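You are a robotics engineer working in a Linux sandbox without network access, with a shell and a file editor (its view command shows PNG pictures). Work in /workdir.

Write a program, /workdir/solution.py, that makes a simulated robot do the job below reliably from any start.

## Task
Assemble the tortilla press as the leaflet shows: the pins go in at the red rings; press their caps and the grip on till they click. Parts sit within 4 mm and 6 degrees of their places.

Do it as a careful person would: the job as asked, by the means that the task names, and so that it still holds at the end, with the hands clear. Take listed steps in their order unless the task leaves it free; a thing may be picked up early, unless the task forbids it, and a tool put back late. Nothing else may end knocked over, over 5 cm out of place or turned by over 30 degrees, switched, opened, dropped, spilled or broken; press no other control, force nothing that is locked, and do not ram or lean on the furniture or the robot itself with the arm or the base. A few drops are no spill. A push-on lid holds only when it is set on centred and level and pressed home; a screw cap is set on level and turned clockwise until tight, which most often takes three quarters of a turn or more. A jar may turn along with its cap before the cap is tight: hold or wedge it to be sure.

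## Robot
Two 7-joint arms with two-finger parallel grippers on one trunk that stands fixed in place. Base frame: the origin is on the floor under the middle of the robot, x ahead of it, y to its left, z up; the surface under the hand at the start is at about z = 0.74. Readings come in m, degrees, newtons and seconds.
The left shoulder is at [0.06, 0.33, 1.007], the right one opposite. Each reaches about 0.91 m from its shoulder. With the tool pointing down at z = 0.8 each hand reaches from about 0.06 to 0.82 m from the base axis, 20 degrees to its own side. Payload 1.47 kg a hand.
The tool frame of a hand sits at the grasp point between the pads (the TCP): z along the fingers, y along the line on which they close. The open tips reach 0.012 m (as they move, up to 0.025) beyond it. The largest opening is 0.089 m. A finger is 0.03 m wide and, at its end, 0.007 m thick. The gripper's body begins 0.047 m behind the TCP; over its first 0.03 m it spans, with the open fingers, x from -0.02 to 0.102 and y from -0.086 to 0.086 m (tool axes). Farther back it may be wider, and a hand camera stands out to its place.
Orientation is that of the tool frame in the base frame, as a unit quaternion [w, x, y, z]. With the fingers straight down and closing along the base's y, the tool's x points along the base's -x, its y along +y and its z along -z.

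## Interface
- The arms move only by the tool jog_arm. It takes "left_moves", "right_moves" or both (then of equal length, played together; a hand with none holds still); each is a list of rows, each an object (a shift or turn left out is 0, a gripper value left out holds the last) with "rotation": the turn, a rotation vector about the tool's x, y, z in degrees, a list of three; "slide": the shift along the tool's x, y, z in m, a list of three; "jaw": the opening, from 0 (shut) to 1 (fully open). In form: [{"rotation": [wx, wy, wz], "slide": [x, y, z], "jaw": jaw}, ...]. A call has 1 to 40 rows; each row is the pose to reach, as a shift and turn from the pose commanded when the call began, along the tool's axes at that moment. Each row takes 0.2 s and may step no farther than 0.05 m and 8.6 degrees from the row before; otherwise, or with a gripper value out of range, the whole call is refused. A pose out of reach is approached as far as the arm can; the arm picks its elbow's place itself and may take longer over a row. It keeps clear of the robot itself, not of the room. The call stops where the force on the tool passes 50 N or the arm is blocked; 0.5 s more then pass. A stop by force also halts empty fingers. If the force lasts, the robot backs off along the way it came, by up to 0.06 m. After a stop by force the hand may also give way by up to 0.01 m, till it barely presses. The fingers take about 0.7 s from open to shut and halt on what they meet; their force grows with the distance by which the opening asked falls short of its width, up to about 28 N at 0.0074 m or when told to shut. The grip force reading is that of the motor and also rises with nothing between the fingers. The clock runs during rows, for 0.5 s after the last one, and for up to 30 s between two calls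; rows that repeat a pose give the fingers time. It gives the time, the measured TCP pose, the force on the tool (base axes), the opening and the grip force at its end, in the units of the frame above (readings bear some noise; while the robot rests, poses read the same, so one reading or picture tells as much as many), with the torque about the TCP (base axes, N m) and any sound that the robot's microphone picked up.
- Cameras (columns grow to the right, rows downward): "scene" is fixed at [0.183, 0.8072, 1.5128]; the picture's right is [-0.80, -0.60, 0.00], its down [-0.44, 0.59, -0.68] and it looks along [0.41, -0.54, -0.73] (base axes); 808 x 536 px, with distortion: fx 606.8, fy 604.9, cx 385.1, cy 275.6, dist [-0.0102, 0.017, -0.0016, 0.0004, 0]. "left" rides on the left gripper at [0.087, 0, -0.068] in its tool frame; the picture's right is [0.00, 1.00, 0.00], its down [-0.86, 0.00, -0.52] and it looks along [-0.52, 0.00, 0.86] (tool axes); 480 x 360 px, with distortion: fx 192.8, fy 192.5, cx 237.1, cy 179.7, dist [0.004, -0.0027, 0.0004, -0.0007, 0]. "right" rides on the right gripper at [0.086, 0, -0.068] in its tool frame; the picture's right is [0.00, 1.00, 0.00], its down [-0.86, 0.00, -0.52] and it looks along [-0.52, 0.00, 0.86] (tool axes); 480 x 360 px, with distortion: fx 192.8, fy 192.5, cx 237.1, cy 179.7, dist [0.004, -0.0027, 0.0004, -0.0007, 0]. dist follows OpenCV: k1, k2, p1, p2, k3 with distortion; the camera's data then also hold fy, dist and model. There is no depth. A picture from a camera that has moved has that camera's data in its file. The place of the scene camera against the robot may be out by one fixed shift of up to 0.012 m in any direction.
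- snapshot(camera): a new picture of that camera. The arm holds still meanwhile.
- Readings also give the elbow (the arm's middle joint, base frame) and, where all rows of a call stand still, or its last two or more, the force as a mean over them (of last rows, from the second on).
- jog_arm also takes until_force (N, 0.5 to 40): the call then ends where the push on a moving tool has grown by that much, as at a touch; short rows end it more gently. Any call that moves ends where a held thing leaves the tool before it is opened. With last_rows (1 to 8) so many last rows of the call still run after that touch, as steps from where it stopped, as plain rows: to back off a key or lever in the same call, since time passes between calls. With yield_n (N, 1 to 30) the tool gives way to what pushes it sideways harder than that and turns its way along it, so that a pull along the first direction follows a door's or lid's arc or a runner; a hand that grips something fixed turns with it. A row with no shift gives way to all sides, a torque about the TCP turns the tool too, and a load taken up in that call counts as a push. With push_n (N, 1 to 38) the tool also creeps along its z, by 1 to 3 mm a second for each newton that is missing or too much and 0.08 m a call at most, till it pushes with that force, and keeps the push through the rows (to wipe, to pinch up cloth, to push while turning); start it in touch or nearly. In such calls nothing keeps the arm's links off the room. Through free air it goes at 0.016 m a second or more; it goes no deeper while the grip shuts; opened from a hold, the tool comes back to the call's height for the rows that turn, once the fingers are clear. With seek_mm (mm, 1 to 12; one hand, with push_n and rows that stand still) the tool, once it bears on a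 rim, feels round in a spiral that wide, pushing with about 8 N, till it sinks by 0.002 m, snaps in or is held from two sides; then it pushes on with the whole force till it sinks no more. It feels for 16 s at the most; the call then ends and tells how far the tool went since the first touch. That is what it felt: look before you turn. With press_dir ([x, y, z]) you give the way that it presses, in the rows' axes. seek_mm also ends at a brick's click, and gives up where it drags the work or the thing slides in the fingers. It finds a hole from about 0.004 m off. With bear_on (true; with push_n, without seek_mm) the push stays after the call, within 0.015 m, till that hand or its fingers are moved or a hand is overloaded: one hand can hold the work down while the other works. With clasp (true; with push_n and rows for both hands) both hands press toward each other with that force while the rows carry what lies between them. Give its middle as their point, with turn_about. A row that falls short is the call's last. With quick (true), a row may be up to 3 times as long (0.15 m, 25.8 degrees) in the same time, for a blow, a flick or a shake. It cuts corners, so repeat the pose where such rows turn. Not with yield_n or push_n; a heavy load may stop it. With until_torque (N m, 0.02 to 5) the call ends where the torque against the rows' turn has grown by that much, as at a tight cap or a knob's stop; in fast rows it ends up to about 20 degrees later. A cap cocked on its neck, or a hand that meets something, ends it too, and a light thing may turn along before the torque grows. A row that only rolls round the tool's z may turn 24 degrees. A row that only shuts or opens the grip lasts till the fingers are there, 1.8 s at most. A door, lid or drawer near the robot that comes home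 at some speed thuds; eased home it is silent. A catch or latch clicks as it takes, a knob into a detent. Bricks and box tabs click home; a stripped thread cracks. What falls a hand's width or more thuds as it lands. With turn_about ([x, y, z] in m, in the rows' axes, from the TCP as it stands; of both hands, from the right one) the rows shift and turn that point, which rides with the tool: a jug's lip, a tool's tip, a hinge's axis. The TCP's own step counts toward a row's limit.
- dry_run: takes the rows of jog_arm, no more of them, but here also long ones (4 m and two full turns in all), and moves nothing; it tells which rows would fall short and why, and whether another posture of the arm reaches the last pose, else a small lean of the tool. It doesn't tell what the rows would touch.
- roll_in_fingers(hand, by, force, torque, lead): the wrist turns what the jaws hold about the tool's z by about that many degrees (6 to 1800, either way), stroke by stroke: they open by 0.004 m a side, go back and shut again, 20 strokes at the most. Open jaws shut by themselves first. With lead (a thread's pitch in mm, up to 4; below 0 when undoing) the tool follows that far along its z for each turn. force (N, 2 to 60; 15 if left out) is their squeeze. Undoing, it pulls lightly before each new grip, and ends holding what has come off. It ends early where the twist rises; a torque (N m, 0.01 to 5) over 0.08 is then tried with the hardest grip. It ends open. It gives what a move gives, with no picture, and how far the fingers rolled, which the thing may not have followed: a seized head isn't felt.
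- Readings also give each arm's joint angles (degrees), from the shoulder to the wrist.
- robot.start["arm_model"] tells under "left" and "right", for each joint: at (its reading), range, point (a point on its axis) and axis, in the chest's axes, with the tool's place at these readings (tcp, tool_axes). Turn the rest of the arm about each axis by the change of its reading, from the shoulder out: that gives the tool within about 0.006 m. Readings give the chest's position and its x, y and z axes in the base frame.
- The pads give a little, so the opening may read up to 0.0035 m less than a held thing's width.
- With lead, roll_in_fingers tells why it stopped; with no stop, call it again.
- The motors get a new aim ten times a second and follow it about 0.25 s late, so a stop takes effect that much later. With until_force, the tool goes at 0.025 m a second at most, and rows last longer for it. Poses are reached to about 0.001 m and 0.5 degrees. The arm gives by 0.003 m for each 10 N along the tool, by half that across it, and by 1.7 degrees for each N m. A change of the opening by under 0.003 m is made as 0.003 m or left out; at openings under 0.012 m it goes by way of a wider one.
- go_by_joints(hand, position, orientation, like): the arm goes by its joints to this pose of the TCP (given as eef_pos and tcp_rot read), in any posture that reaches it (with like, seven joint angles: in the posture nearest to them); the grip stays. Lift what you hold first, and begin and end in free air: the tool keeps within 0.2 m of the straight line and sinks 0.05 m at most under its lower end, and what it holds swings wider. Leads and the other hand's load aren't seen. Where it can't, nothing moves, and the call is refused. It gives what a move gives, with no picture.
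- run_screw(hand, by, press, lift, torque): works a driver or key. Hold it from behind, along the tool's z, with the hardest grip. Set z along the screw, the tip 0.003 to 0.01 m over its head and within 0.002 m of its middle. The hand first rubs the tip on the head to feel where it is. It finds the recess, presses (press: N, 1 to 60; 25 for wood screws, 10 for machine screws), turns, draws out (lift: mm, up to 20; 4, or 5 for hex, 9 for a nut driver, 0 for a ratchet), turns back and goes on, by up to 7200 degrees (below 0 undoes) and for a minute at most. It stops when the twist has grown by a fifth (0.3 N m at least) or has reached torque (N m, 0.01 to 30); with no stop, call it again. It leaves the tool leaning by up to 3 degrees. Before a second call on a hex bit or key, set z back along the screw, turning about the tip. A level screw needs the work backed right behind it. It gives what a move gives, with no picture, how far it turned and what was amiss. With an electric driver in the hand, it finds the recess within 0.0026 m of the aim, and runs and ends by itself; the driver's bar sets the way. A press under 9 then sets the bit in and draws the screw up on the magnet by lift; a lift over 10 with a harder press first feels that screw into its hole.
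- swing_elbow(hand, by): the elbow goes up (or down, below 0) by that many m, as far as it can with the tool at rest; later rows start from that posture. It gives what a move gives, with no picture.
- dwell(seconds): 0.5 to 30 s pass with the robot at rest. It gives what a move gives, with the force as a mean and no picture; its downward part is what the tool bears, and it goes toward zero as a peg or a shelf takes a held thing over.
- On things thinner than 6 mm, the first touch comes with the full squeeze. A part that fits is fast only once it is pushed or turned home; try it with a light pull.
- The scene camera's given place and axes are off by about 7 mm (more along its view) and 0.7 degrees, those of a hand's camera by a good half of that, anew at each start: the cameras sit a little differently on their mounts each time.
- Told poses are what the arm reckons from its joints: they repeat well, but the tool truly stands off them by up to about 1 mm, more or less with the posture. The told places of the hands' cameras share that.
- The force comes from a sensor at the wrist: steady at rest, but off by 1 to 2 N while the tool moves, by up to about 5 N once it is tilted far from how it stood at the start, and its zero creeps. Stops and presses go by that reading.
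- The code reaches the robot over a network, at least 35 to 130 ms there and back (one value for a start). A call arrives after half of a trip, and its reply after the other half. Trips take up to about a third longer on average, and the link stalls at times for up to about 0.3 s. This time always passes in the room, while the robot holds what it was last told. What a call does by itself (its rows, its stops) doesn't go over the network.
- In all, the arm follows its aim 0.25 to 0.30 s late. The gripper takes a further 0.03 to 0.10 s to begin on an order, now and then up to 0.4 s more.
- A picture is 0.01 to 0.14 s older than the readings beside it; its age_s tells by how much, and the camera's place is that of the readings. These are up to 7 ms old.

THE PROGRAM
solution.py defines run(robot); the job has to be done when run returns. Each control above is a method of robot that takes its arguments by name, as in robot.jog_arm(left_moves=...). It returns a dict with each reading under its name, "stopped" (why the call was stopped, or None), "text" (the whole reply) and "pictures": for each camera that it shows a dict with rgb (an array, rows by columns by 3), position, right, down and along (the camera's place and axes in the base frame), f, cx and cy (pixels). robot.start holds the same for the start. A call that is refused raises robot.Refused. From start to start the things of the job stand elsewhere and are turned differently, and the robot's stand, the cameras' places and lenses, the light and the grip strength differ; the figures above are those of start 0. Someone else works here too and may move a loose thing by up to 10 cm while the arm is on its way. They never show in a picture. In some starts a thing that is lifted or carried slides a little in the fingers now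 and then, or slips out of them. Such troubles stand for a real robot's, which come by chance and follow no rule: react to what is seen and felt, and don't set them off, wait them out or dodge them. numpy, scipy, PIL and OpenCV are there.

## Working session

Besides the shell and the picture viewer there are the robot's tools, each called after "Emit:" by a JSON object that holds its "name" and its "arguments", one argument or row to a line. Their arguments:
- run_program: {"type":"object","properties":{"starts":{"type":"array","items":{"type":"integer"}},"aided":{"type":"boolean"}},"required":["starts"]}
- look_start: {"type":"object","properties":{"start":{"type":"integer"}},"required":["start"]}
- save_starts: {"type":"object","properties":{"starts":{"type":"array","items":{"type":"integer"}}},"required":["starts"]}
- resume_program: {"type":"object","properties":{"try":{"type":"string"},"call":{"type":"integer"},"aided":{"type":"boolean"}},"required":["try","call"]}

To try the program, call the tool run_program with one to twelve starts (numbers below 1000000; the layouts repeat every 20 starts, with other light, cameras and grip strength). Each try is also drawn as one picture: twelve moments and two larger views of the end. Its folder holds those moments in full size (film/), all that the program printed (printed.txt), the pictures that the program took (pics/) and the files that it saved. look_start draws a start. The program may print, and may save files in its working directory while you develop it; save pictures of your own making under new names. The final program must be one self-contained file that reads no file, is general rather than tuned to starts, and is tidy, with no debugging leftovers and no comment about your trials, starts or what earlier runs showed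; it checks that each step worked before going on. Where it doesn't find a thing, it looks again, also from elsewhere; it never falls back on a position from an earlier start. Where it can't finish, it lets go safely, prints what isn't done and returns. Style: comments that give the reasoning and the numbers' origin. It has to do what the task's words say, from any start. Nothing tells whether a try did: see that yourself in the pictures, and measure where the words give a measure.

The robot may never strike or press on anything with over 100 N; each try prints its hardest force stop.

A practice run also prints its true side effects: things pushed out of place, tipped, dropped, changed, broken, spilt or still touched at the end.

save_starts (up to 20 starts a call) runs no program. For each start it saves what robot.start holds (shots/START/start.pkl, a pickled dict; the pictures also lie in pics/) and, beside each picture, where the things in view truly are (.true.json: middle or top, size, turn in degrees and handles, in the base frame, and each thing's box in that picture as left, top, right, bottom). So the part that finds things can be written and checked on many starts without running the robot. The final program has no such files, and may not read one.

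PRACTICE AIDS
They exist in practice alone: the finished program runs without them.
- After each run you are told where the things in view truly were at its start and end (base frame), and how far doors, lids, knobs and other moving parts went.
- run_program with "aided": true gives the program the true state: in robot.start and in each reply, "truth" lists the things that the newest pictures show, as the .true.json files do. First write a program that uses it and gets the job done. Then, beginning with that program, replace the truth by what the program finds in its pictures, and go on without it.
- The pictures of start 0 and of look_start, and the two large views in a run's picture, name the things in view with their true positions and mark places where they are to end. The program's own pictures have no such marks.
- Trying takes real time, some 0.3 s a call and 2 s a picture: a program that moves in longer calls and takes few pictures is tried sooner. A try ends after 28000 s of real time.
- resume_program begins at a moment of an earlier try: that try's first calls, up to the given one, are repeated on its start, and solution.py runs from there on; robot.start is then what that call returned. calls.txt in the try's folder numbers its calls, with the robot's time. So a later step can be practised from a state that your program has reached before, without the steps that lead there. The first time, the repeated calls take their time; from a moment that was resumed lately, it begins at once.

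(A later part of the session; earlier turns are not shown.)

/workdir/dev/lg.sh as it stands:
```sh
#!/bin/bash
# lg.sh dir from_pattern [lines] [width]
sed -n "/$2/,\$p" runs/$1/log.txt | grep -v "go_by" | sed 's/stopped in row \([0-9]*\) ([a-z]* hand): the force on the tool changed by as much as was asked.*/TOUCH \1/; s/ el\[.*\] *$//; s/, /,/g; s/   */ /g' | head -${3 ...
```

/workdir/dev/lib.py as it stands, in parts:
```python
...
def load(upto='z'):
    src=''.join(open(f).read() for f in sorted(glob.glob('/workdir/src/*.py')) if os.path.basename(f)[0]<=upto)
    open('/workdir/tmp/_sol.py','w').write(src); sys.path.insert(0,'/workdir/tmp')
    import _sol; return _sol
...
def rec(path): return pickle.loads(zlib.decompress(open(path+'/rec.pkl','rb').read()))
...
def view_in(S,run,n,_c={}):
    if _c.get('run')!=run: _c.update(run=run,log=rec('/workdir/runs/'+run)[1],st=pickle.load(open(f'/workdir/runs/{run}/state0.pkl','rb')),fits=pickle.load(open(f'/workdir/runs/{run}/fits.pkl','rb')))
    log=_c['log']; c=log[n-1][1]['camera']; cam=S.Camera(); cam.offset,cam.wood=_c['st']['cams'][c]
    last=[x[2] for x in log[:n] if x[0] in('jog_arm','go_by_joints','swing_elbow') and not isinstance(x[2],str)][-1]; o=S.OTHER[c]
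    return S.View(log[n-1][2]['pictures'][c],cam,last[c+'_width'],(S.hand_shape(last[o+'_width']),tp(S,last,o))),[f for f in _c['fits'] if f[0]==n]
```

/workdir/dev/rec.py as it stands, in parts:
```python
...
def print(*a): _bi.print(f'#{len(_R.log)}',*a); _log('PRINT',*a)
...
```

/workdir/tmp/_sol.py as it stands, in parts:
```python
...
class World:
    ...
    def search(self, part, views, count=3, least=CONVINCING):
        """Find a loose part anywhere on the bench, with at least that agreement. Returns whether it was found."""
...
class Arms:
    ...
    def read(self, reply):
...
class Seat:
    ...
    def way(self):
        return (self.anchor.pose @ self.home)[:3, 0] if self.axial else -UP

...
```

```bash
cd /workdir && grep "# 150 " runs/027_start1155/log.txt | cut -c100-500; python - <<'E'
import sys; sys.path.insert(0,'dev')
from lib import *
s,log=rec('runs/027_start1155')
print(log[149][2]['text'][-700:])
E
dev/lg.sh 027_start1155 "STEP lid's pin$" 60 150 | grep -v "dry\|  fit base\|  fit lid" | sed -n '/GUIDE/,/STEP/p'; python dev/show.py runs/027_start1155 2.5 2 130@120,40,400,260 131@120,60,400,280 163@100,40,380,260r 168@100,40,380,260r
```

```text
.4] 114/51 w0.0 F[0.71, -36.39, 0.65] stops so far: 1 | stopped in row 4 (right hand): the arm was blocked; the commanded pose is now the measured one
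0.3441, 1.2141]
right_eef_pos: [0.7414, 0.1208, 0.8044]
right_tcp_rot: [-0.427, 0.754, -0.493, 0.072]
right_force: [-1.5, -1.6, -1.0]
right_mean force: [0.71, -36.39, 0.65]
right_torque: [0.1, -0.23, -0.14]
right_width: 0.0
right_grasp_force: 14.1
right_joint angles: [31.5, 63.1, 7.8, 64.8, 65.6, 5.5, 35.1]
right_elbow: [0.299, -0.175, 1.0929]
left joints allow a turn about the tool's z of: [320.0, -100.0]
right joints allow a turn about the tool's z of: [140.0, -310.0]
chest position: [0.0, 0.0001, 1.007]
chest axes: [[1.0, 0.0, -0.0001], [0.0, 1.0, -0.0001], [0.0001, 0.0001, 1.0]]
stops so far: 1
stopped in row 4 (right hand): the arm was blocked; the commanded pose is now the measured one
 GUIDE [121.8,0.5,0.2]
 # 70 snap right
 fit pin 0.84 [0.3,0.3,0.1] [0.0,-0.5,-0.0]
 line_up [0.0,-0.0,0.2]
 # 71 t179 jog 6.0 R [747.7,50.3,814.6] 106/33 w21.2 F[-1.17,0.44,-1.61] 
 short 87.9
 # 72 snap left
 fit base 0.75 [-0.1,0.1,-0.4] [0.1,-0.1,0.1]
 sight [88.1,0.6,0.3]
 # 73 t183 jog 6.0 R [742.0,73.7,814.0] 106/33 w21.2 F[-0.87,0.19,-1.31] 
 short 64.2
 # 74 snap left
 fit base 0.75 [0.0,0.0,-0.4] [0.1,-0.1,-0.0]
 sight [64.1,0.4,0.2]
 # 75 t187 jog 6.0 R [734.8,109.3,815.1] 106/33 w21.2 F[-1.31,-0.23,-0.97] 
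 short 27.8
 # 76 snap left
 fit base 0.76 [0.0,-0.1,-0.5] [0.1,-0.1,-0.0]
 sight [27.8,1.4,0.2]
 # 77 t188 jog 6.0 R [732.8,112.7,814.9] 107/33 w21.2 F[-0.7,0.7,0.4] TOUCH 5
 short 24.0
 # 78 t190 jog R [733.0,112.7,816.3] 107/33 w26.0 F[-0.46,0.14,2.21]
 # 79 t193 jog 10.0 R [713.8,97.1,851.2] 107/33 w26.4 F[-1.16,0.42,-0.82] 
 EXAMINE [24.0,0.7,0.2]
 # 80 t196 jog 10.0 R [714.1,96.2,909.7] 107/33 w26.4 F[-1.21,0.41,-0.93] 
 # 82 t203 jog R [400.4,-520.6,998.1] -130/0 w26.4 F[-0.26,-0.07,0.22]
 # 83 t204 jog 10.0 R [399.7,-519.7,1000.0] -130/0 w26.4 F[-0.32,0.2,0.39] 
 # 86 t209 jog L [660.0,228.8,895.5] 150/20 w88.8 F[0.48,-0.02,0.13]
 # 87 t210 jog 10.0 L [659.8,230.4,884.9] 150/20 w88.8 F[0.44,0.06,0.23] 
 # 88 snap left
 fit base 0.67 [-1.1,0.5,-0.3] [0.1,0.2,-0.2]
 fit lid 0.65 [-0.5,-2.0,-0.6] [0.1,-0.3,-0.0]
 fit pin 0.65 [0.2,0.7,0.0] [-3.7,-0.0,0.1]
 FINISH [23.7,0.7,0.1]
 # 89 t212 jog 10.0 L [660.0,230.2,896.5] 150/20 w88.8 F[0.27,0.03,0.21] 
 # 91 t218 jog L [741.4,77.5,914.7] 106/34 w0.0 F[0.36,0.01,0.45]
 # 92 t223 jog 10.0 L [742.0,78.2,811.0] 106/34 w0.0 F[0.14,-0.09,0.47] 
 # 93 t226 jog 6.0 L [731.8,120.5,811.9] 106/33 w0.0 F[1.55,-3.25,0.14] 
 # 94 t228 jog 10.0 L [735.9,104.0,811.5] 106/34 w0.0 F[0.31,-0.11,0.36] 
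 EXAMINE [2.6,0.0,0.0]
 # 95 t233 jog 10.0 L [736.8,104.0,902.6] 106/34 w0.0 F[0.35,0.01,0.58] 
 # 97 t238 jog L [645.4,226.0,904.4] 150/20 w88.8 F[0.18,-0.16,0.45]
 # 98 t240 jog 10.0 L [645.5,227.2,885.6] 150/20 w88.8 F[0.32,-0.17,0.33] 
 # 99 snap left
```

View /workdir/tmp/a.png

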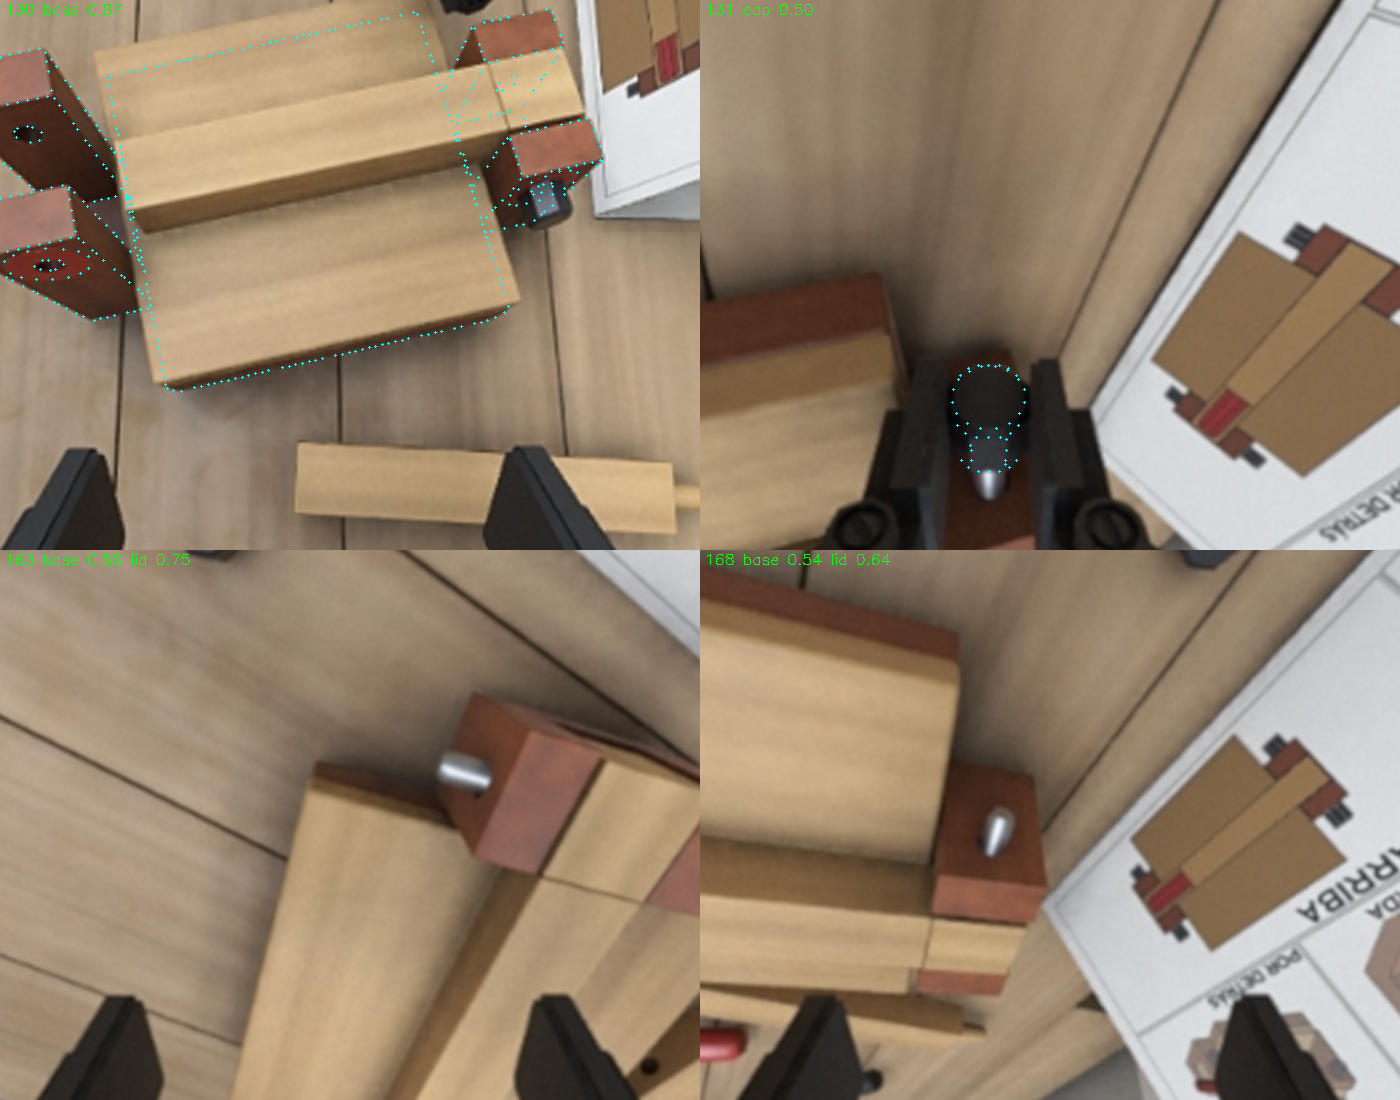

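```bash
cd /workdir && grep -n "PRESS\|FINISH\|PRINT\|line_up\|short\|STEP\| R \[.* L \[\| L \[.* R \[" runs/027_start1155/log.txt | sed -n '/not in its place/,$p' | sed 's/, /,/g; s/stops so far: [0-9]*//; s/  */ /g' | cut -c1-190 | head -100
```

```text
223:PRINT lid's pin's cap: it is not in its place
307: PRESS [24.7,1.7,0.5]
311: line_up [-0.7,-0.2,1.2]
317: short -0.0
318: # 256 t671 jog L [709.7,264.2,813.3] -78/21 w21.2 F[-0.42,1.99,-1.01] R [742.6,120.1,803.9] 117/52 w0.0 F[-1.59,-5.3,-1.37] 
319: # 257 t673 jog L [710.5,264.3,812.9] -78/21 w21.2 F[-1.52,4.88,-0.62] R [742.6,120.3,804.0] 117/52 w0.0 F[-3.18,-9.03,-0.58] 
320: # 258 t674 jog L [710.7,264.2,813.1] -77/21 w21.2 F[-2.54,7.53,-0.78] R [742.7,120.5,804.0] 117/52 w0.0 F[-3.5,-12.31,-0.27] 
321: # 259 t676 jog L [711.0,264.1,812.9] -77/21 w21.2 F[-4.9,10.45,0.96] R [742.6,120.5,804.0] 117/52 w0.0 F[-3.32,-12.42,-0.33] 
322: # 260 t677 jog L [711.0,263.6,812.8] -77/21 w21.2 F[-6.06,12.35,0.64] R [742.8,120.6,804.0] 117/52 w0.0 F[-4.53,-15.34,0.12] 
323: # 261 t679 jog L [711.4,263.5,812.9] -77/20 w21.2 F[-7.65,15.89,1.56] R [743.7,121.3,803.8] 116/52 w0.0 F[-1.62,-16.74,-0.67] heard: snap | 
324: # 262 t681 jog L [710.9,264.4,812.8] -77/21 w21.2 F[3.6,0.35,-3.03] R [742.8,120.7,803.7] 117/52 w0.0 F[0.65,-1.2,-1.77] 
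341:STEP lever
369: short 6.2
375: short 0.1
392:STEP lever's pin
414: line_up [0.2,-0.0,1.3]
416: short 87.7
421: short 64.4
426: short 28.2
431: short 0.3
446:STEP lever's pin's cap
499: PRESS [25.3,0.4,0.2]
503: line_up [0.2,-0.2,1.6]
508: short 1.2
509: # 390 t991 jog L [487.8,212.0,857.6] -75/6 w21.2 F[-2.6,7.79,0.83] R [529.1,59.2,837.4] 104/45 w0.0 F[-0.04,-5.68,0.62] 
510: # 391 t992 jog L [488.0,211.7,857.5] -75/6 w21.2 F[-4.92,12.2,2.2] R [529.1,59.1,837.5] 104/45 w0.0 F[-0.56,-9.0,1.38] 
511: # 392 t994 jog L [488.0,211.5,857.4] -75/5 w21.2 F[-6.6,15.99,3.44] R [529.3,59.1,837.5] 104/44 w0.0 F[-2.62,-14.5,2.87] 
512: # 393 t995 jog L [488.2,211.1,857.4] -75/5 w21.2 F[-8.04,20.29,3.38] R [529.3,59.1,837.5] 104/44 w0.0 F[-3.5,-18.98,4.05] 
513: # 394 t997 jog L [489.5,204.1,856.9] -75/6 w21.2 F[-4.58,13.88,0.87] R [529.9,62.7,838.0] 104/44 w0.0 F[-0.94,-16.64,3.27] 
514: # 395 t998 jog L [490.0,204.1,856.7] -75/5 w21.2 F[-7.37,19.05,2.99] R [530.0,62.8,838.0] 104/44 w0.0 F[-2.85,-21.68,5.55] 
515: # 396 t1000 jog L [490.1,204.0,856.5] -74/5 w21.2 F[-9.59,23.62,4.03] R [530.0,62.9,838.0] 104/44 w0.0 F[-3.74,-26.07,6.65] 
516: # 397 t1001 jog L [490.7,203.2,856.7] -75/5 w21.2 F[-9.91,27.36,4.31] R [530.3,63.1,837.6] 104/44 w0.0 F[-3.49,-28.48,6.58] 
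517: # 398 t1003 jog L [490.8,203.0,856.7] -74/5 w21.2 F[-11.3,31.86,3.9] R [530.4,63.1,837.6] 103/44 w0.0 F[-4.74,-33.18,7.04] 
518: # 399 t1004 jog L [491.7,202.4,856.6] -74/4 w21.2 F[-11.5,34.44,4.3] R [532.0,63.2,837.2] 103/44 w0.0 F[-2.1,-35.7,5.97] 
519: # 400 t1007 jog L [490.5,202.9,857.0] -75/6 w21.2 F[-0.08,3.48,-1.05] R [529.2,61.5,837.2] 104/45 w0.0 F[0.97,-0.39,-0.3] 
537: FINISH [6.3,1.3,0.4]
548: # 425 t1069 jog L [482.4,238.4,845.4] -75/30 w0.0 F[-1.05,4.5,0.16] R [526.3,68.2,850.1] 105/15 w0.0 F[0.84,-3.76,0.99] 
549: # 426 t1070 jog L [482.8,237.9,845.8] -75/30 w0.0 F[-2.73,8.5,1.35] R [526.9,68.5,850.2] 105/15 w0.0 F[1.13,-7.95,1.88] 
550: # 427 t1072 jog L [481.6,238.7,845.4] -75/30 w0.0 F[0.25,0.19,-0.33] R [525.7,67.3,850.3] 105/15 w0.0 F[0.0,0.19,0.4] 
566:PRINT lever's pin's cap: it is not quite home
575: FINISH [7.0,0.7,0.4]
585: # 452 t1131 jog L [481.6,237.4,845.2] -75/30 w0.0 F[-1.07,3.6,0.54] R [526.3,68.7,851.3] 105/15 w0.0 F[0.51,-2.7,1.06] 
586: # 453 t1133 jog L [482.4,236.9,845.5] -75/30 w0.0 F[-2.22,7.54,1.62] R [526.7,68.8,851.3] 105/15 w0.0 F[0.12,-6.42,2.2] 
587: # 454 t1134 jog L [482.6,236.6,845.6] -75/30 w0.0 F[-4.98,11.88,2.79] R [526.7,69.0,851.4] 104/15 w0.0 F[-1.07,-10.93,3.53] 
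588: # 455 t1136 jog L [484.0,232.1,847.0] -75/30 w0.0 F[-4.98,11.78,3.93] R [527.1,70.2,850.9] 104/15 w0.0 F[-1.26,-14.59,5.09] heard: snap | 
589: # 456 t1138 jog L [482.0,232.3,845.0] -75/30 w0.0 F[0.17,0.26,-0.27] R [525.3,68.9,850.9] 105/15 w0.0 F[0.08,0.47,0.66] 
608:STEP grip
637: PRESS [41.3,1.9,0.8]
640: line_up [-0.9,1.0,0.0]
646: short 11.7
647: # 497 t1243 jog L [710.9,206.9,851.8] -163/21 w24.8 F[0.7,-0.48,-0.14] R [465.9,134.3,842.6] 11/33 w0.0 F[-3.49,-0.8,0.28] 
648: # 498 t1244 jog L [708.5,206.0,852.3] -164/21 w24.8 F[0.53,-0.58,-0.29] R [466.1,134.7,842.5] 11/33 w0.0 F[-7.97,-3.08,1.87] 
649: # 499 t1246 jog L [706.0,205.8,852.1] -163/21 w24.8 F[0.64,-0.63,1.13] R [466.0,134.8,842.5] 11/33 w0.0 F[-7.92,-2.75,1.75] 
650: # 500 t1247 jog L [705.3,206.4,852.3] -163/21 w24.8 F[6.04,0.42,0.17] R [465.8,135.0,842.5] 11/33 w0.0 F[-8.33,-2.94,2.0] 
651: # 501 t1249 jog L [704.7,208.2,853.5] -163/22 w24.8 F[10.77,1.71,0.38] R [465.4,136.4,842.1] 11/33 w0.0 F[-13.5,-4.61,2.89] 
652: # 502 t1250 jog L [704.0,208.7,855.5] -163/22 w24.8 F[15.18,2.44,0.87] R [465.5,136.4,841.7] 11/32 w0.0 F[-18.6,-8.98,4.54] 
653: # 503 t1252 jog L [702.8,208.6,856.6] -163/22 w24.8 F[17.66,2.56,0.63] R [465.6,136.2,841.5] 11/32 w0.0 F[-18.85,-9.28,4.44] heard: snap | 
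654: # 504 t1254 jog L [704.4,205.3,852.4] -163/21 w24.8 F[-1.25,-0.41,2.24] R [465.1,133.5,842.8] 10/33 w0.0 F[-0.87,0.87,-0.63] 
670:STEP straighten
681:PRINT The press is assembled.
682:PRINT calls 521 real 1795 cpu 60
```

```bash
cd /workdir && cat > dev/t47.py <<'E'
# every squeeze: where the touch came, how far the hands closed, at what force it clicked
import re,glob,sys,numpy as np
for f in sorted(sum((glob.glob(f'runs/{a}*/log.txt') for a in sys.argv[1:]),[])):
    L=open(f).read().split('\n'); step=None; i=0; mode=''; short=None; propl=''
    while i<len(L):
        l=L[i]
        if l.startswith('STEP'): step=l[5:]
        if l.startswith((' PRESS',' FINISH')): mode=l.split()[0]; short=None; propl=''
        if l.strip().startswith('short'): short=float(l.split()[1])
        if ' jog 4.0' in l and mode and not propl: propl='T' if 'stopped' in l else '-'
        if re.search(r' L \[.* R \[',l):
            rows=[]
            while re.search(r' L \[.* R \[',L[i]):
                m=re.findall(r'[LR] (\[.*?\]) (\S+)/(\d+) w(\S+) F(\[.*?\])',L[i]); rows.append((m,'snap' in L[i],'stopped' in L[i])); i+=1
            P=np.array([[eval(h[0]) for h in r[0]] for r in rows]); F=np.array([[eval(h[4]) for h in r[0]] for r in rows])
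            k=max(0,len(rows)-2); way=F[k,0]-F[k,1]; way[2]=0; way/=np.linalg.norm(way); sep=(P[:,0]-P[:,1])@way; f_=((F[:,0]-F[:,1])@way/2)
            prop=[h for h in rows[0][0] if float(h[3])<1]
            if 'cap' in step: print(f[5:-8],step[:7],mode[:3],propl,'short',short,'lean',[h[2] for h in prop],'click' if any(r[1] for r in rows) else 'NONE ','STOP'*any(r[2] for r in rows),' '.join(f'{sep[0]-s:.1f}@{x:.0f}' for s,x in zip(sep[:-1],f_[:-1])))
        i+=1
E
python dev/t47.py 018 027 | cut -c1-200
```

```text
018_start80 lid's p PRE - short 0.2 lean ['52'] click  0.0@5 0.3@8 0.7@11 0.5@14 0.8@17 1.9@19
018_start80 lever's PRE T short 0.7 lean ['30'] click  0.0@4 0.6@9 0.9@13 2.0@18
018_start81 lid's p PRE T short -0.6 lean ['29'] click  0.0@4 0.4@9 0.8@14 1.7@19
018_start81 lever's PRE - short 0.4 lean ['33'] click  0.0@3 0.5@5 0.7@9 1.0@13 1.1@16 2.4@19
018_start82 lid's p PRE - short -0.2 lean ['42'] click  0.0@2 -0.1@4 0.3@7 0.6@10 0.9@14 1.1@15 2.3@18
018_start82 lever's PRE T short -0.3 lean ['44'] click  0.0@4 0.2@8 0.4@11 1.7@15
018_start83 lid's p PRE - short 1.5 lean ['33'] click  0.0@3 0.2@5 0.6@8 1.0@11 1.4@15 2.6@17
018_start83 lever's PRE T short -0.5 lean ['30'] click  0.0@4 0.3@9 0.4@12 1.7@15
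018_start84 lid's p PRE T short 0.1 lean ['33'] click  0.0@2 2.1@5 2.3@6 2.6@9 3.1@13 3.3@16 3.8@19
018_start84 lever's PRE T short -0.3 lean ['30'] click  0.0@2 2.0@3 2.5@8 3.1@15 3.7@20
018_start85 lid's p PRE - short -0.0 lean ['52'] click  0.0@3 0.2@4 0.4@8 0.6@10 1.0@13 1.2@14 1.6@18 1.9@21 2.4@24
018_start85 lever's PRE T short 0.3 lean ['29'] click  0.0@3 0.2@5 0.3@10 0.7@16 0.9@21 1.3@26 1.8@31 2.9@34 3.3@39
018_start86 lid's p PRE - short -0.1 lean ['52'] click  0.0@3 0.2@5 0.5@7 0.9@10 1.3@13 1.6@14 2.5@17
018_start86 lever's PRE T short -1.1 lean ['30'] click  0.0@2 0.9@4 1.1@9 1.1@13 1.5@16 2.2@21
018_start87 lid's p PRE T short -0.1 lean ['52'] click  0.0@3 0.3@7 0.7@10 1.0@11 1.2@14 2.4@17
018_start87 lever's PRE T short -0.0 lean ['30'] click  0.0@3 0.3@5 0.6@10 1.3@15 2.3@20
018_start88 lid's p PRE - short 8.8 lean ['45'] click  0.0@2 1.3@3 6.7@4 7.0@6 7.5@10 7.6@15 8.7@19
018_start88 lever's PRE - short -0.0 lean ['41'] NONE   0.0@5 0.3@9 0.6@12 1.0@17 1.4@22 1.2@26 1.7@29 2.0@33 2.6@38
018_start88 lever's FIN - short None lean ['21', '41'] click  0.0@6 0.0@9 0.9@14 2.2@18
018_start90 lid's p PRE - short 1.5 lean ['41'] click  0.0@6 0.2@10 0.7@13 0.9@15 2.4@18
018_start90 lever's PRE T short 0.5 lean ['30'] click  0.0@5 0.1@9 0.6@15 1.8@20
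018_start91 lid's p PRE T short -0.2 lean ['52'] click  0.0@2 0.3@5 0.5@7 0.8@10 1.3@13 1.5@15 2.6@18
018_start91 lever's PRE T short 0.2 lean ['30'] NONE   0.0@2 0.4@7 0.6@11 0.9@17 1.2@22 1.1@26 1.3@31 1.5@35 2.0@39
018_start91 lever's FIN T short None lean ['15', '30'] click  0.0@4 0.5@8 1.1@13 2.0@18
027_start1022 lid's p PRE T short 0.2 lean ['41'] click  0.0@3 0.2@5 0.5@8 0.6@11 1.2@14 1.5@16 2.4@18
027_start1022 lever's PRE T short 0.0 lean ['45'] click  0.0@2 0.4@5 0.8@9 1.1@16 2.3@20
027_start1024 lid's p PRE - short -0.9 lean ['41'] click  0.0@4 0.2@5 0.5@9 0.7@12 0.9@16 2.2@18
027_start1024 lever's PRE T short -0.7 lean ['30'] click  0.0@4 0.4@8 0.8@13 1.6@17
027_start1034 lid's p PRE T short -0.5 lean ['30'] click  0.0@2 1.2@4 1.5@8 1.8@12 3.0@17
027_start1034 lever's PRE T short -0.8 lean ['33'] click  0.0@1 0.6@4 1.0@7 1.2@10 1.6@14 1.9@17
027_start1047 lid's p PRE - short 0.9 lean ['41'] click  0.0@6 0.3@10 0.3@11 0.7@15 0.8@16 2.5@18
027_start1047 lever's PRE - short -0.1 lean ['30'] click  0.0@3 1.2@4 1.6@10 2.0@16 2.7@18
027_start1059 lid's p PRE - short 2.7 lean ['52'] click  0.0@6 0.3@9 1.2@12 1.9@15 2.4@17 2.9@19 3.6@22 4.0@24 5.4@27
027_start1059 lever's PRE - short -0.3 lean ['29'] click  0.0@5 0.3@7 0.6@11 0.9@16 2.0@19
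027_start1071 lid's p PRE - short -0.9 lean ['53'] click  0.0@2 1.1@3 1.4@6 1.7@10 1.7@13 2.1@15 2.9@18
027_start1071 lever's PRE T short -0.5 lean ['30'] NONE   0.0@2 0.7@4 1.0@9 1.3@13 1.7@19 1.9@23 2.0@25 2.3@30 2.3@33 2.7@38
027_start1071 lever's FIN T short None lean ['29', '15'] click  0.0@4 0.6@8 1.2@12 2.3@17
027_start1090 lid's p PRE - short -0.0 lean ['41'] click  0.0@4 0.1@8 0.4@11 0.5@12 0.7@15 2.1@18
027_start1090 lever's PRE T short 0.7 lean ['30'] click  0.0@5 0.7@9 1.2@14 1.6@19 2.5@24 2.5@26 4.2@30
027_start1115 lid's p PRE - short 8.0 lean ['52'] click  0.0@1 3.7@1 6.4@3 8.8@3 9.1@7 9.5@8 9.8@11 10.0@15 11.3@17
027_start1115 lever's PRE T short 4.1 lean ['30'] NONE   0.0@5 0.4@10
027_start1115 lever's PRE T short 2.0 lean ['30'] NONE   0.0@5 0.3@9
027_start1115 lever's PRE T short -1.0 lean ['30'] click  0.0@0 3.7@2 3.4@6 3.7@11 5.0@15
027_start1120 lid's p PRE T short -0.2 lean ['52'] click  0.0@2 0.2@3 0.6@7 0.9@11 1.2@14 1.6@16 2.4@19
027_start1120 lever's PRE T short -0.1 lean ['30'] click  0.0@2 0.3@5 0.5@10 1.0@15 2.1@19
027_start1133 lid's p PRE T short 0.5 lean ['41'] click  0.0@3 0.5@8 0.6@9 0.8@13 1.3@16 2.3@17
027_start1133 lever's PRE T short 8.0 lean ['30'] NONE   0.0@6 0.4@11
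027_start1133 lever's PRE T short 7.8 lean ['30'] NONE   0.0@6 0.2@10
027_start1133 lever's PRE T short -0.5 lean ['30'] click  0.0@3 0.5@8 0.7@13 0.9@14 2.1@19
027_start1155 lid's p PRE - short 0.1 lean ['52'] NONE  STOP 0.0@3 0.2@6 0.4@10 0.6@12 0.8@15 1.0@18 1.4@21 2.0@23 2.0@26 2.0@29 2.2@32 2.4@34 1.7@37
027_start1155 lid's p PRE - short -0.0 lean ['52'] click  0.0@3 0.2@7 0.6@10 0.7@11 1.3@14 2.0@17
027_start1155 lever's PRE T short 1.2 lean ['45'] NONE   0.0@7 0.2@11 0.4@15 0.8@20 11.4@15 11.6@20 11.8@25 12.8@28 13.0@33 13.6@35
027_start1155 lever's FIN - short None lean ['30', '15'] NONE   0.0@4 0.7@8
027_start1155 lever's FIN - short None lean ['30', '15'] click  0.0@3 0.6@7 1.2@12 7.0@13
027_start89 lid's p PRE T short 10.7 lean ['41'] NONE   0.0@4 0.3@7 0.5@10
027_start89 lid's p PRE T short 9.0 lean ['41'] NONE   0.0@4 0.3@7 0.4@10
027_start89 lid's p PRE T short 0.0 lean ['41'] click  0.0@0 0.3@3 0.6@6 1.0@9 1.3@13 1.6@16 2.5@18
027_start89 lever's PRE - short 12.4 lean ['33'] NONE   0.0@4 0.3@8
027_start89 lever's PRE - short 9.4 lean ['33'] NONE   0.0@4 0.2@10
027_start89 lever's PRE - short 7.2 lean ['33'] NONE   0.0@5 0.3@9
027_start89 lever's PRE - short 6.4 lean ['33'] NONE   0.0@4 0.2@9
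027_start89 lever's PRE - short 3.2 lean ['33'] NONE   0.0@5 0.0@9
027_start89 lever's PRE T short 0.3 lean ['30'] click  0.0@3 0.3@8 0.7@13 1.4@18
```

```bash
cd /workdir && for r in 89 1115 1133; do echo == $r; awk '/^ PRESS/{p=1} /^ EXAMINE|^PRINT/{p=0} /^STEP grip/{exit} p||/^STEP|sight/' runs/027_start$r/log.txt | grep "STEP.*cap\|PRESS\|line_up\|short\|fit cap\|snap" | sed 's/, /,/g; s/  */ /g' | grep -v " jog " | tr '\n' '|' | sed 's/| PRESS/\nPRESS/g; s/|STEP/\nSTEP/g; s/| #/\n  #/g' | sed -n '/cap/,$p' | cut -c1-210; echo; done
```

```text
== 89
STEP lid's pin's cap
PRESS [23.9,0.5,0.4]
  # 140 snap left| fit cap 0.23 [-0.3,0.1,1.2] [0.0,-0.2,0.0]| fit cap 0.24 [1.0,0.1,1.3] [-0.0,5.6,0.0]| line_up [-0.9,0.1,0.1]| short 10.7
  # 152 snap left| fit cap 0.23 [0.4,0.0,0.9] [-0.0,-0.1,0.0]| fit cap 0.26 [0.9,-0.1,1.2] [0.0,6.0,-0.0]| line_up [-0.8,0.4,-0.2]| short 9.0
  # 159 snap left| fit cap 0.30 [0.9,0.0,0.8] [0.0,-0.6,0.0]| fit cap 0.36 [1.6,0.0,0.7] [0.0,-2.2,0.0]| line_up [-0.6,0.2,0.0]| short 0.0
STEP lever's pin's cap
PRESS [24.1,2.1,0.2]
  # 274 snap left| fit cap 0.89 [0.3,0.2,-1.8] [-0.0,0.2,0.0]| line_up [-0.2,0.3,0.2]| short 12.4
  # 285 snap left| fit cap 0.93 [-0.0,0.1,-0.7] [-0.0,0.2,-0.0]| line_up [0.1,0.5,0.1]| short 9.4
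  # 291 snap left| fit cap 0.93 [-0.0,0.0,-0.3] [-0.0,0.2,0.0]| line_up [0.1,0.3,-0.1]| short 7.2
  # 297 snap left| fit cap 0.91 [-0.0,-0.0,0.0] [-0.0,0.2,-0.0]| line_up [0.0,0.1,-0.2]| short 6.4
  # 303 snap left| fit cap 0.93 [-0.0,0.0,0.0] [-0.0,0.2,-0.0]| line_up [-0.0,0.2,0.1]| short 3.2
  # 309 snap left| fit cap 0.93 [-0.0,0.0,-0.1] [-0.0,0.2,0.0]| line_up [0.1,0.3,0.1]
PRESS [24.2,0.4,0.1]
  # 344 snap left| fit cap 0.28 [1.0,0.1,0.3] [0.0,0.1,0.0]| fit cap 0.27 [1.9,0.1,-0.1] [0.0,-0.2,0.0]| line_up [0.2,0.2,0.3]| short 0.3|

== 1115
STEP lid's pin's cap
PRESS [23.4,0.3,0.1]
  # 134 snap left| fit cap 0.45 [2.5,-0.4,-0.5] [-0.0,0.1,-0.0]| fit cap 0.46 [7.2,-0.2,-3.4] [-0.0,-9.3,-0.0]| fit cap 0.52 [-0.2,-0.1,0.2] [-0.0,-0.1,0.0]| line_up [-1.1,-0.5,0.9]| short 8.0
STEP lever's pin's cap
PRESS [23.8,1.0,0.4]
  # 282 snap left| fit cap 0.46 [1.2,-0.4,-0.1] [-0.0,0.2,-0.0]| fit cap 0.59 [4.3,-0.3,-1.8] [-0.0,-1.4,-0.0]| line_up [0.2,-1.0,0.4]| short 4.1
  # 292 snap left| fit cap 0.61 [-0.2,-0.3,0.1] [-0.0,0.1,-0.0]| line_up [0.2,-1.4,0.1]| short 2.0
  # 298 snap left| fit cap 0.65 [-0.2,-0.1,0.0] [-0.0,0.3,0.0]| line_up [0.0,-1.0,0.3]| short -1.0|

== 1133
STEP lid's pin's cap
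PRESS [21.7,0.7,0.2]
  # 138 snap left| fit cap 0.52 [-0.9,0.3,-0.0] [-0.0,0.4,0.0]| fit cap 0.52 [-0.8,0.3,-0.0] [-0.0,0.9,0.0]| line_up [0.2,-0.3,0.9]| short 0.5
STEP lever's pin's cap
PRESS [23.1,0.8,0.4]
  # 298 snap left| fit cap 0.52 [0.5,0.3,0.1] [0.0,0.3,0.0]| fit cap 0.61 [2.1,0.3,-0.6] [0.0,0.2,0.0]| line_up [0.2,-0.4,0.7]| short 8.0
  # 309 snap left| fit cap 0.58 [-0.8,0.1,0.3] [0.0,0.2,0.0]| line_up [-0.1,-0.2,0.8]| short 7.8
  # 315 snap left| fit cap 0.63 [-0.2,0.0,0.1] [-0.0,-0.0,0.0]| line_up [-0.0,-0.7,0.6]| short -0.5|
```

```bash
cd /workdir && python dev/show.py runs/027_start89 3 3 140@160,120,320,290r 274@160,100,320,270r 309@160,100,320,270r 344@160,120,320,290r 274@160,100,320,270 140@160,120,320,290; cp tmp/a.png tmp/b.png; dev/lg.sh 027_start89 "STEP lever's pin's cap" 200 150 | grep -v "dry\|  fit base\|  fit lid" | sed -n '1,/does not go on/p' | grep -v "jog 10.0\|jog [LR] [^R]*$" | head -70
```

```text
STEP lever's pin's cap
 FIND_FRONT cap
 # 250 snap right
 fit cap 0.93 [-1.8,-0.6,-0.1] [0.0,-0.0,0.2]
 fit cap 0.90 [-0.2,-0.0,-0.0] [-0.0,-0.0,0.1]
 signs 0.93 -0.13
 # 256 snap right
 fit cap 0.87 [-2.1,-1.1,-0.1] [0.0,-0.0,0.6]
 fit cap 0.86 [0.1,-0.0,-0.1] [-0.0,0.0,-0.0]
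 signs 0.87 0.54
 PLAN cap left [648.0,-164.7,770.8] 120/45 -> [483.2,217.8,849.3] 100/47 final
 PICK cap
 # 264 snap left
 fit cap 0.74 [0.8,0.8,-0.1] [-0.0,-0.0,-0.6]
 # 273 snap right
 fit base 0.78 [-0.1,0.9,0.0] [0.1,-0.0,-0.1]
 sight [24.1,2.1,0.2]
 PRESS [24.1,2.1,0.2]
 # 274 snap left
 fit cap 0.89 [0.3,0.2,-1.8] [-0.0,0.2,0.0]
 line_up [-0.2,0.3,0.2]
 # 279 t657 jog 4.0 R [486.2,61.7,843.8] 98/33 w0.0 F[-0.07,-2.84,0.37] 
 # 280 t659 jog 4.0 L [483.9,230.2,852.1] 100/47 w21.1 F[-0.5,-0.1,-0.2] TOUCH 9
 short 12.4
 # 281 t661 jog L [484.1,230.0,852.2] 100/47 w21.1 F[-0.82,4.0,-0.19] R [487.1,62.1,843.9] 98/33 w0.0 F[0.41,-4.07,0.74] 
 # 282 t662 jog L [484.1,229.9,852.4] 100/47 w21.1 F[-1.29,7.99,-0.16] R [487.5,62.3,843.9] 97/33 w0.0 F[-0.69,-8.89,2.08] 
 # 283 t664 jog L [483.6,230.6,852.6] 100/47 w21.1 F[-0.36,-0.28,-0.22] R [486.7,61.6,843.8] 98/33 w0.0 F[0.57,0.37,0.01] 
 # 284 t665 jog 20 L [482.4,242.0,852.3] 100/47 w21.1 F[-0.38,-0.2,-0.15] 
 # 285 snap left
 fit cap 0.93 [-0.0,0.1,-0.7] [-0.0,0.2,-0.0]
 line_up [0.1,0.5,0.1]
 # 286 t668 jog 4.0 L [484.7,227.2,854.6] 100/47 w21.1 F[-0.5,0.2,-0.1] TOUCH 9
 short 9.4
 # 287 t669 jog L [484.4,227.3,854.6] 101/47 w21.1 F[-1.17,4.59,0.1] R [487.9,59.4,843.7] 97/33 w0.0 F[0.3,-4.05,1.0] 
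 # 288 t671 jog L [484.6,227.2,854.9] 101/47 w21.1 F[-2.3,9.56,0.44] R [488.2,59.5,843.8] 97/33 w0.0 F[-2.15,-9.54,2.87] 
 # 289 t672 jog L [483.6,228.2,854.9] 101/47 w21.1 F[-0.4,-0.19,-0.22] R [487.9,58.9,843.9] 98/33 w0.0 F[0.63,0.56,-0.02] 
 # 290 t674 jog 20 L [482.8,241.8,854.6] 100/47 w21.1 F[-0.46,-0.26,-0.22] 
 # 291 snap left
 fit cap 0.93 [-0.0,0.0,-0.3] [-0.0,0.2,0.0]
 line_up [0.1,0.3,-0.1]
 # 292 t677 jog 4.0 L [484.2,225.2,851.1] 100/48 w21.1 F[-0.2,0.0,-0.1] TOUCH 11
 short 7.2
 # 293 t678 jog L [483.9,225.3,851.1] 101/48 w21.1 F[-0.98,4.35,0.12] R [489.2,57.2,843.7] 98/33 w0.0 F[-0.87,-4.83,1.44] 
 # 294 t680 jog L [484.6,225.5,851.1] 101/47 w21.1 F[-2.21,9.05,0.48] R [489.3,57.7,843.2] 97/33 w0.0 F[-2.27,-9.06,2.59] 
 # 295 t682 jog L [484.3,226.6,851.3] 100/48 w21.1 F[-0.27,-0.12,-0.08] R [489.5,57.6,843.1] 98/33 w0.0 F[0.53,0.52,-0.13] 
 # 296 t683 jog 20 L [482.9,242.1,851.5] 100/48 w21.1 F[-0.26,-0.28,-0.12] 
 # 297 snap left
 fit cap 0.91 [-0.0,-0.0,0.0] [-0.0,0.2,-0.0]
 line_up [0.0,0.1,-0.2]
 # 298 t686 jog 4.0 L [485.7,224.3,852.8] 101/48 w21.1 F[-0.5,0.4,-0.2] TOUCH 10
 short 6.4
 # 299 t688 jog L [485.2,224.1,852.9] 100/47 w21.1 F[-1.03,4.09,0.0] R [490.2,56.0,843.2] 97/33 w0.0 F[-0.14,-3.99,0.98] 
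 # 300 t689 jog L [486.1,224.1,853.0] 100/47 w21.1 F[-2.53,9.0,0.3] R [490.4,56.2,842.9] 97/33 w0.0 F[-2.24,-8.83,2.35] 
 # 301 t691 jog L [484.8,224.6,853.2] 100/48 w21.1 F[-0.3,-0.1,-0.06] R [489.9,55.2,843.0] 98/33 w0.0 F[0.45,0.44,-0.01] 
 # 302 t692 jog 20 L [483.8,242.4,853.1] 100/48 w21.1 F[-0.48,-0.25,-0.1] 
 # 303 snap left
 fit cap 0.93 [-0.0,0.0,0.0] [-0.0,0.2,-0.0]
 line_up [-0.0,0.2,0.1]
 # 304 t695 jog 4.0 L [482.9,221.0,853.1] 101/48 w21.1 F[-0.5,0.6,-0.3] TOUCH 11
 short 3.2
 # 305 t697 jog L [482.7,220.9,853.2] 101/47 w21.1 F[-1.59,4.43,0.18] R [491.0,53.5,843.1] 98/33 w0.0 F[-0.94,-4.83,1.15] 
 # 306 t698 jog L [483.3,220.9,853.3] 101/47 w21.1 F[-3.09,9.22,0.69] R [491.2,53.5,842.7] 97/33 w0.0 F[-2.4,-8.68,2.44] 
 # 307 t700 jog L [482.6,221.9,853.6] 101/47 w21.1 F[-0.38,0.06,-0.13] R [490.4,52.6,843.0] 98/33 w0.0 F[0.41,0.56,0.06] 
 # 308 t702 jog 20 L [481.0,241.9,853.2] 101/47 w21.1 F[-0.4,-0.2,-0.1] 
 # 309 snap left
 fit cap 0.93 [-0.0,0.0,-0.1] [-0.0,0.2,0.0]
 line_up [0.1,0.3,0.1]
PRINT lever's pin's cap: the lever's pin's cap does not go on
```

View /workdir/tmp/b.png

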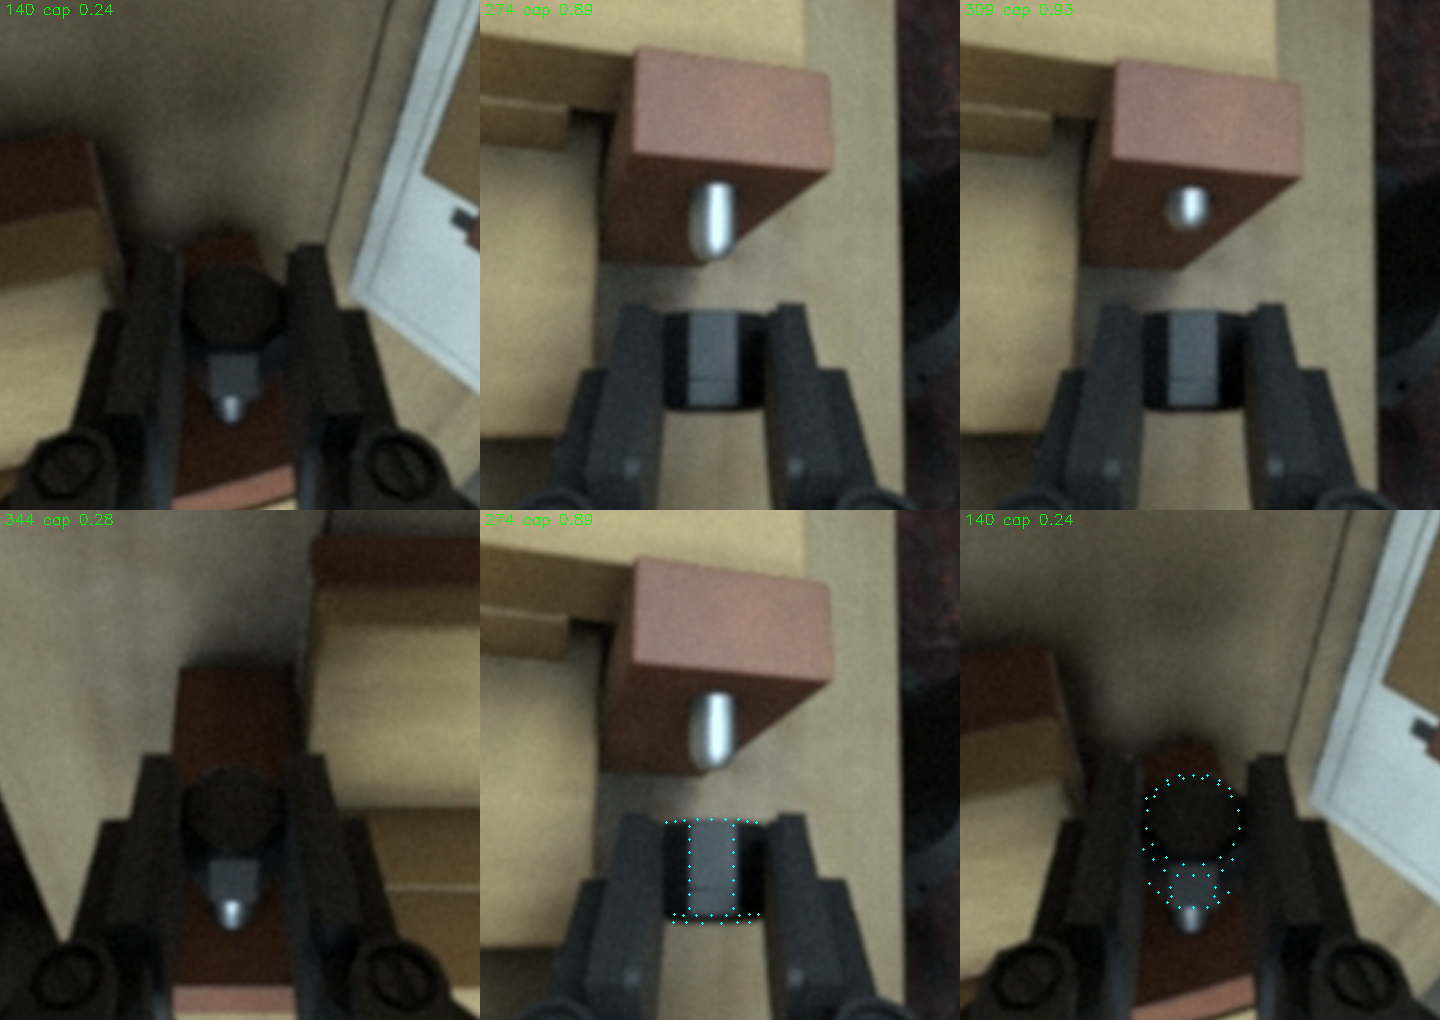

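```bash
cd /workdir && cat > dev/t48.py <<'E'
# in-hand refit of caps, the grip and pins: shift across and along the ray, and whether the first try was blocked
import sys,re; sys.path.insert(0,'dev')
from lib import *
S=load('h'); inv=np.linalg.inv; out=[]
for d in sorted(sum((glob.glob(f'runs/{a}_*') for a in sys.argv[1:]),[])):
    L=open(d+'/log.txt').read().split('\n'); fits=pickle.load(open(d+'/fits.pkl','rb')); step=None
    for i,l in enumerate(L):
        if l.startswith('STEP'): step=l[5:]
        if l.startswith(' PRESS') and ' snap ' in L[i+1]:
            n=int(L[i+1].split()[1]); fs=[f for f in fits if f[0]==n]; hand=L[i+1].split()[-1]
            if not fs: continue
            near=fs[0]; far=max(fs[1:],key=lambda f:f[4],default=near); ch=far if far[4]>max(near[4]+0.08,0.25) else near
            m=[x for x in L[:i] if f' {hand[0].upper()} [' in x][-1]; m=re.search(hand[0].upper()+r' (\[.*?\]) (\S+)/(\d+)',m)
            lu=[x for x in L[i:i+8] if 'line_up' in x][0]; lu=eval(lu[lu.index('['):])
            blocked=0
            for x in L[i+1:]:
                if x.startswith((' EXAMINE','PRINT')): break
                blocked+='jog 20' in x
            sh=(ch[5][:3,3]-near[6][:3,3])*1000*(ch[4]>0.25); ax=near[6][:3,0]; side=np.cross([0,0,1],ax)
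            out.append((d[5:],step[-12:],m.group(3),'far' if ch is not near else 'near',round(ch[4],2),round(sh@ax,1),round(sh@side,1),round(sh[2],1),round(np.dot(lu,side),1),lu[2],blocked))
pickle.dump(out,open('tmp/t48.pkl','wb'))
for o in out:
    if o[-1] or abs(o[7])>1.2: print(*o)
for kind in ('cap','grip'):
    a=np.array([o[5:] for o in out if kind in o[1]],float); print(kind,len(a),'blocked',(a[:,-1]>0).sum(),'mean',a.mean(0).round(2),'sd',a.std(0).round(2))
E
python dev/t48.py 011 012 015 018 027
```

```text
011_start40 grip 21 near 0.85 -0.1 -0.4 1.7 -2.2 0.6 0
011_start42 grip 21 near 0.64 0.1 -0.3 1.0 -1.4 -1.8 5
011_start42 grip 21 near 0.71 -0.6 0.3 1.5 1.1 1.4 5
011_start44 's pin's cap 15 near 0.28 -0.2 -0.1 1.4 0.9 0.1 0
011_start44 's pin's cap 15 near 0.31 0.4 -0.0 1.3 2.1 0.3 0
011_start44 grip 15 near 0.75 -0.5 0.1 1.9 2.4 -0.9 2
011_start46 grip 22 near 0.8 0.0 -0.5 1.2 1.1 -0.3 2
011_start49 grip 21 near 0.77 0.0 -0.2 1.8 -0.3 1.1 0
012_start52 's pin's cap 15 far 0.67 -0.8 0.1 2.1 0.2 -0.3 0
012_start52 grip 21 near 0.87 -0.9 -0.0 1.3 -0.7 -0.0 0
012_start53 's pin's cap 15 near 0.57 0.9 -0.0 0.1 0.9 0.7 2
012_start53 grip 15 near 0.8 -0.0 0.1 1.7 1.0 0.0 0
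012_start54 's pin's cap 16 far 0.54 -1.1 0.1 2.2 -0.0 0.5 0
012_start55 grip 21 near 0.75 0.3 0.1 1.5 -1.2 0.1 0
012_start59 's pin's cap 16 near 0.64 0.4 0.2 2.0 -0.3 1.0 0
012_start62 grip 21 near 0.89 -1.3 -0.5 1.9 -0.2 -0.1 0
012_start64 grip 15 near 0.79 -0.7 -0.3 1.4 0.5 -0.1 0
012_start66 's pin's cap 15 far 0.51 -0.3 -0.0 1.6 0.7 0.1 0
012_start67 grip 21 near 0.86 0.5 -0.0 0.7 1.9 -0.1 1
015_start68 's pin's cap 15 near 0.65 0.5 -0.2 -0.2 -2.0 1.0 2
015_start68 grip 0 near 0.73 -1.3 -0.0 1.4 -0.2 0.1 0
015_start69 grip 15 near 0.84 0.1 -0.0 1.7 -0.5 -0.0 0
015_start71 grip 21 near 0.55 0.9 -0.3 1.4 0.4 0.1 0
015_start73 's pin's cap 15 far 0.47 4.4 0.0 -1.5 0.1 -0.2 0
015_start73 grip 15 near 0.74 -0.7 0.0 1.3 -1.3 0.1 0
015_start75 grip 21 near 0.71 -0.3 -0.2 0.9 0.0 0.0 3
015_start77 grip 21 near 0.78 0.2 -0.2 1.3 1.3 0.1 0
018_start80 grip 21 near 0.8 0.3 -0.5 1.4 -2.6 0.1 0
018_start84 grip 16 near 0.9 -1.2 -0.1 1.4 0.0 0.0 3
018_start85 's pin's cap 15 near 0.6 -0.5 0.0 1.5 1.1 1.2 0
018_start85 grip 21 near 0.79 -0.2 -0.5 1.7 3.5 -0.0 0
018_start87 grip 21 near 0.7 0.4 -0.1 1.5 1.9 -0.0 0
018_start88 's pin's cap 21 near 0.38 0.7 -0.4 1.3 1.7 0.1 0
018_start91 grip 15 near 0.45 0.8 -0.4 1.3 0.3 0.1 1
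027_start1022 grip 21 near 0.82 -0.3 -0.6 2.6 -0.3 -0.0 0
027_start1047 's pin's cap 15 far 0.41 4.2 0.3 -1.6 0.6 -0.5 0
027_start1059 's pin's cap 21 far 0.44 0.1 -0.5 1.7 0.2 0.6 0
027_start1059 grip 21 far 0.72 -1.2 -0.3 2.3 1.4 0.0 2
027_start1071 grip 15 near 0.65 -0.0 0.1 1.5 2.3 -0.1 0
027_start1090 's pin's cap 15 far 0.62 0.3 0.0 1.6 0.7 -0.0 0
027_start1090 grip 21 near 0.72 0.1 -0.5 1.5 -0.2 0.0 0
027_start1115 's pin's cap 15 far 0.59 4.3 -0.3 -1.8 -0.0 0.4 2
027_start1133 's pin's cap 15 far 0.61 2.1 0.3 -0.6 0.3 0.7 2
027_start1155 's pin's cap 15 far 0.65 6.1 0.1 -2.9 0.1 1.6 0
027_start89 's pin's cap 21 near 0.23 0.0 0.0 0.0 -0.9 0.1 2
027_start89 's pin's cap 47 near 0.89 0.3 -0.3 -1.8 -0.2 0.2 5
027_start89 grip 21 near 0.56 0.4 -0.1 0.9 1.7 -0.0 1
cap 112 blocked 6 mean [ 0.86 -0.02  0.2   0.01  0.5   0.13] sd [1.11 0.16 0.76 0.9  0.59 0.62]
grip 56 blocked 10 mean [-0.15 -0.12  1.12  0.38  0.09  0.45] sd [0.66 0.27 0.52 1.24 0.44 1.13]
```

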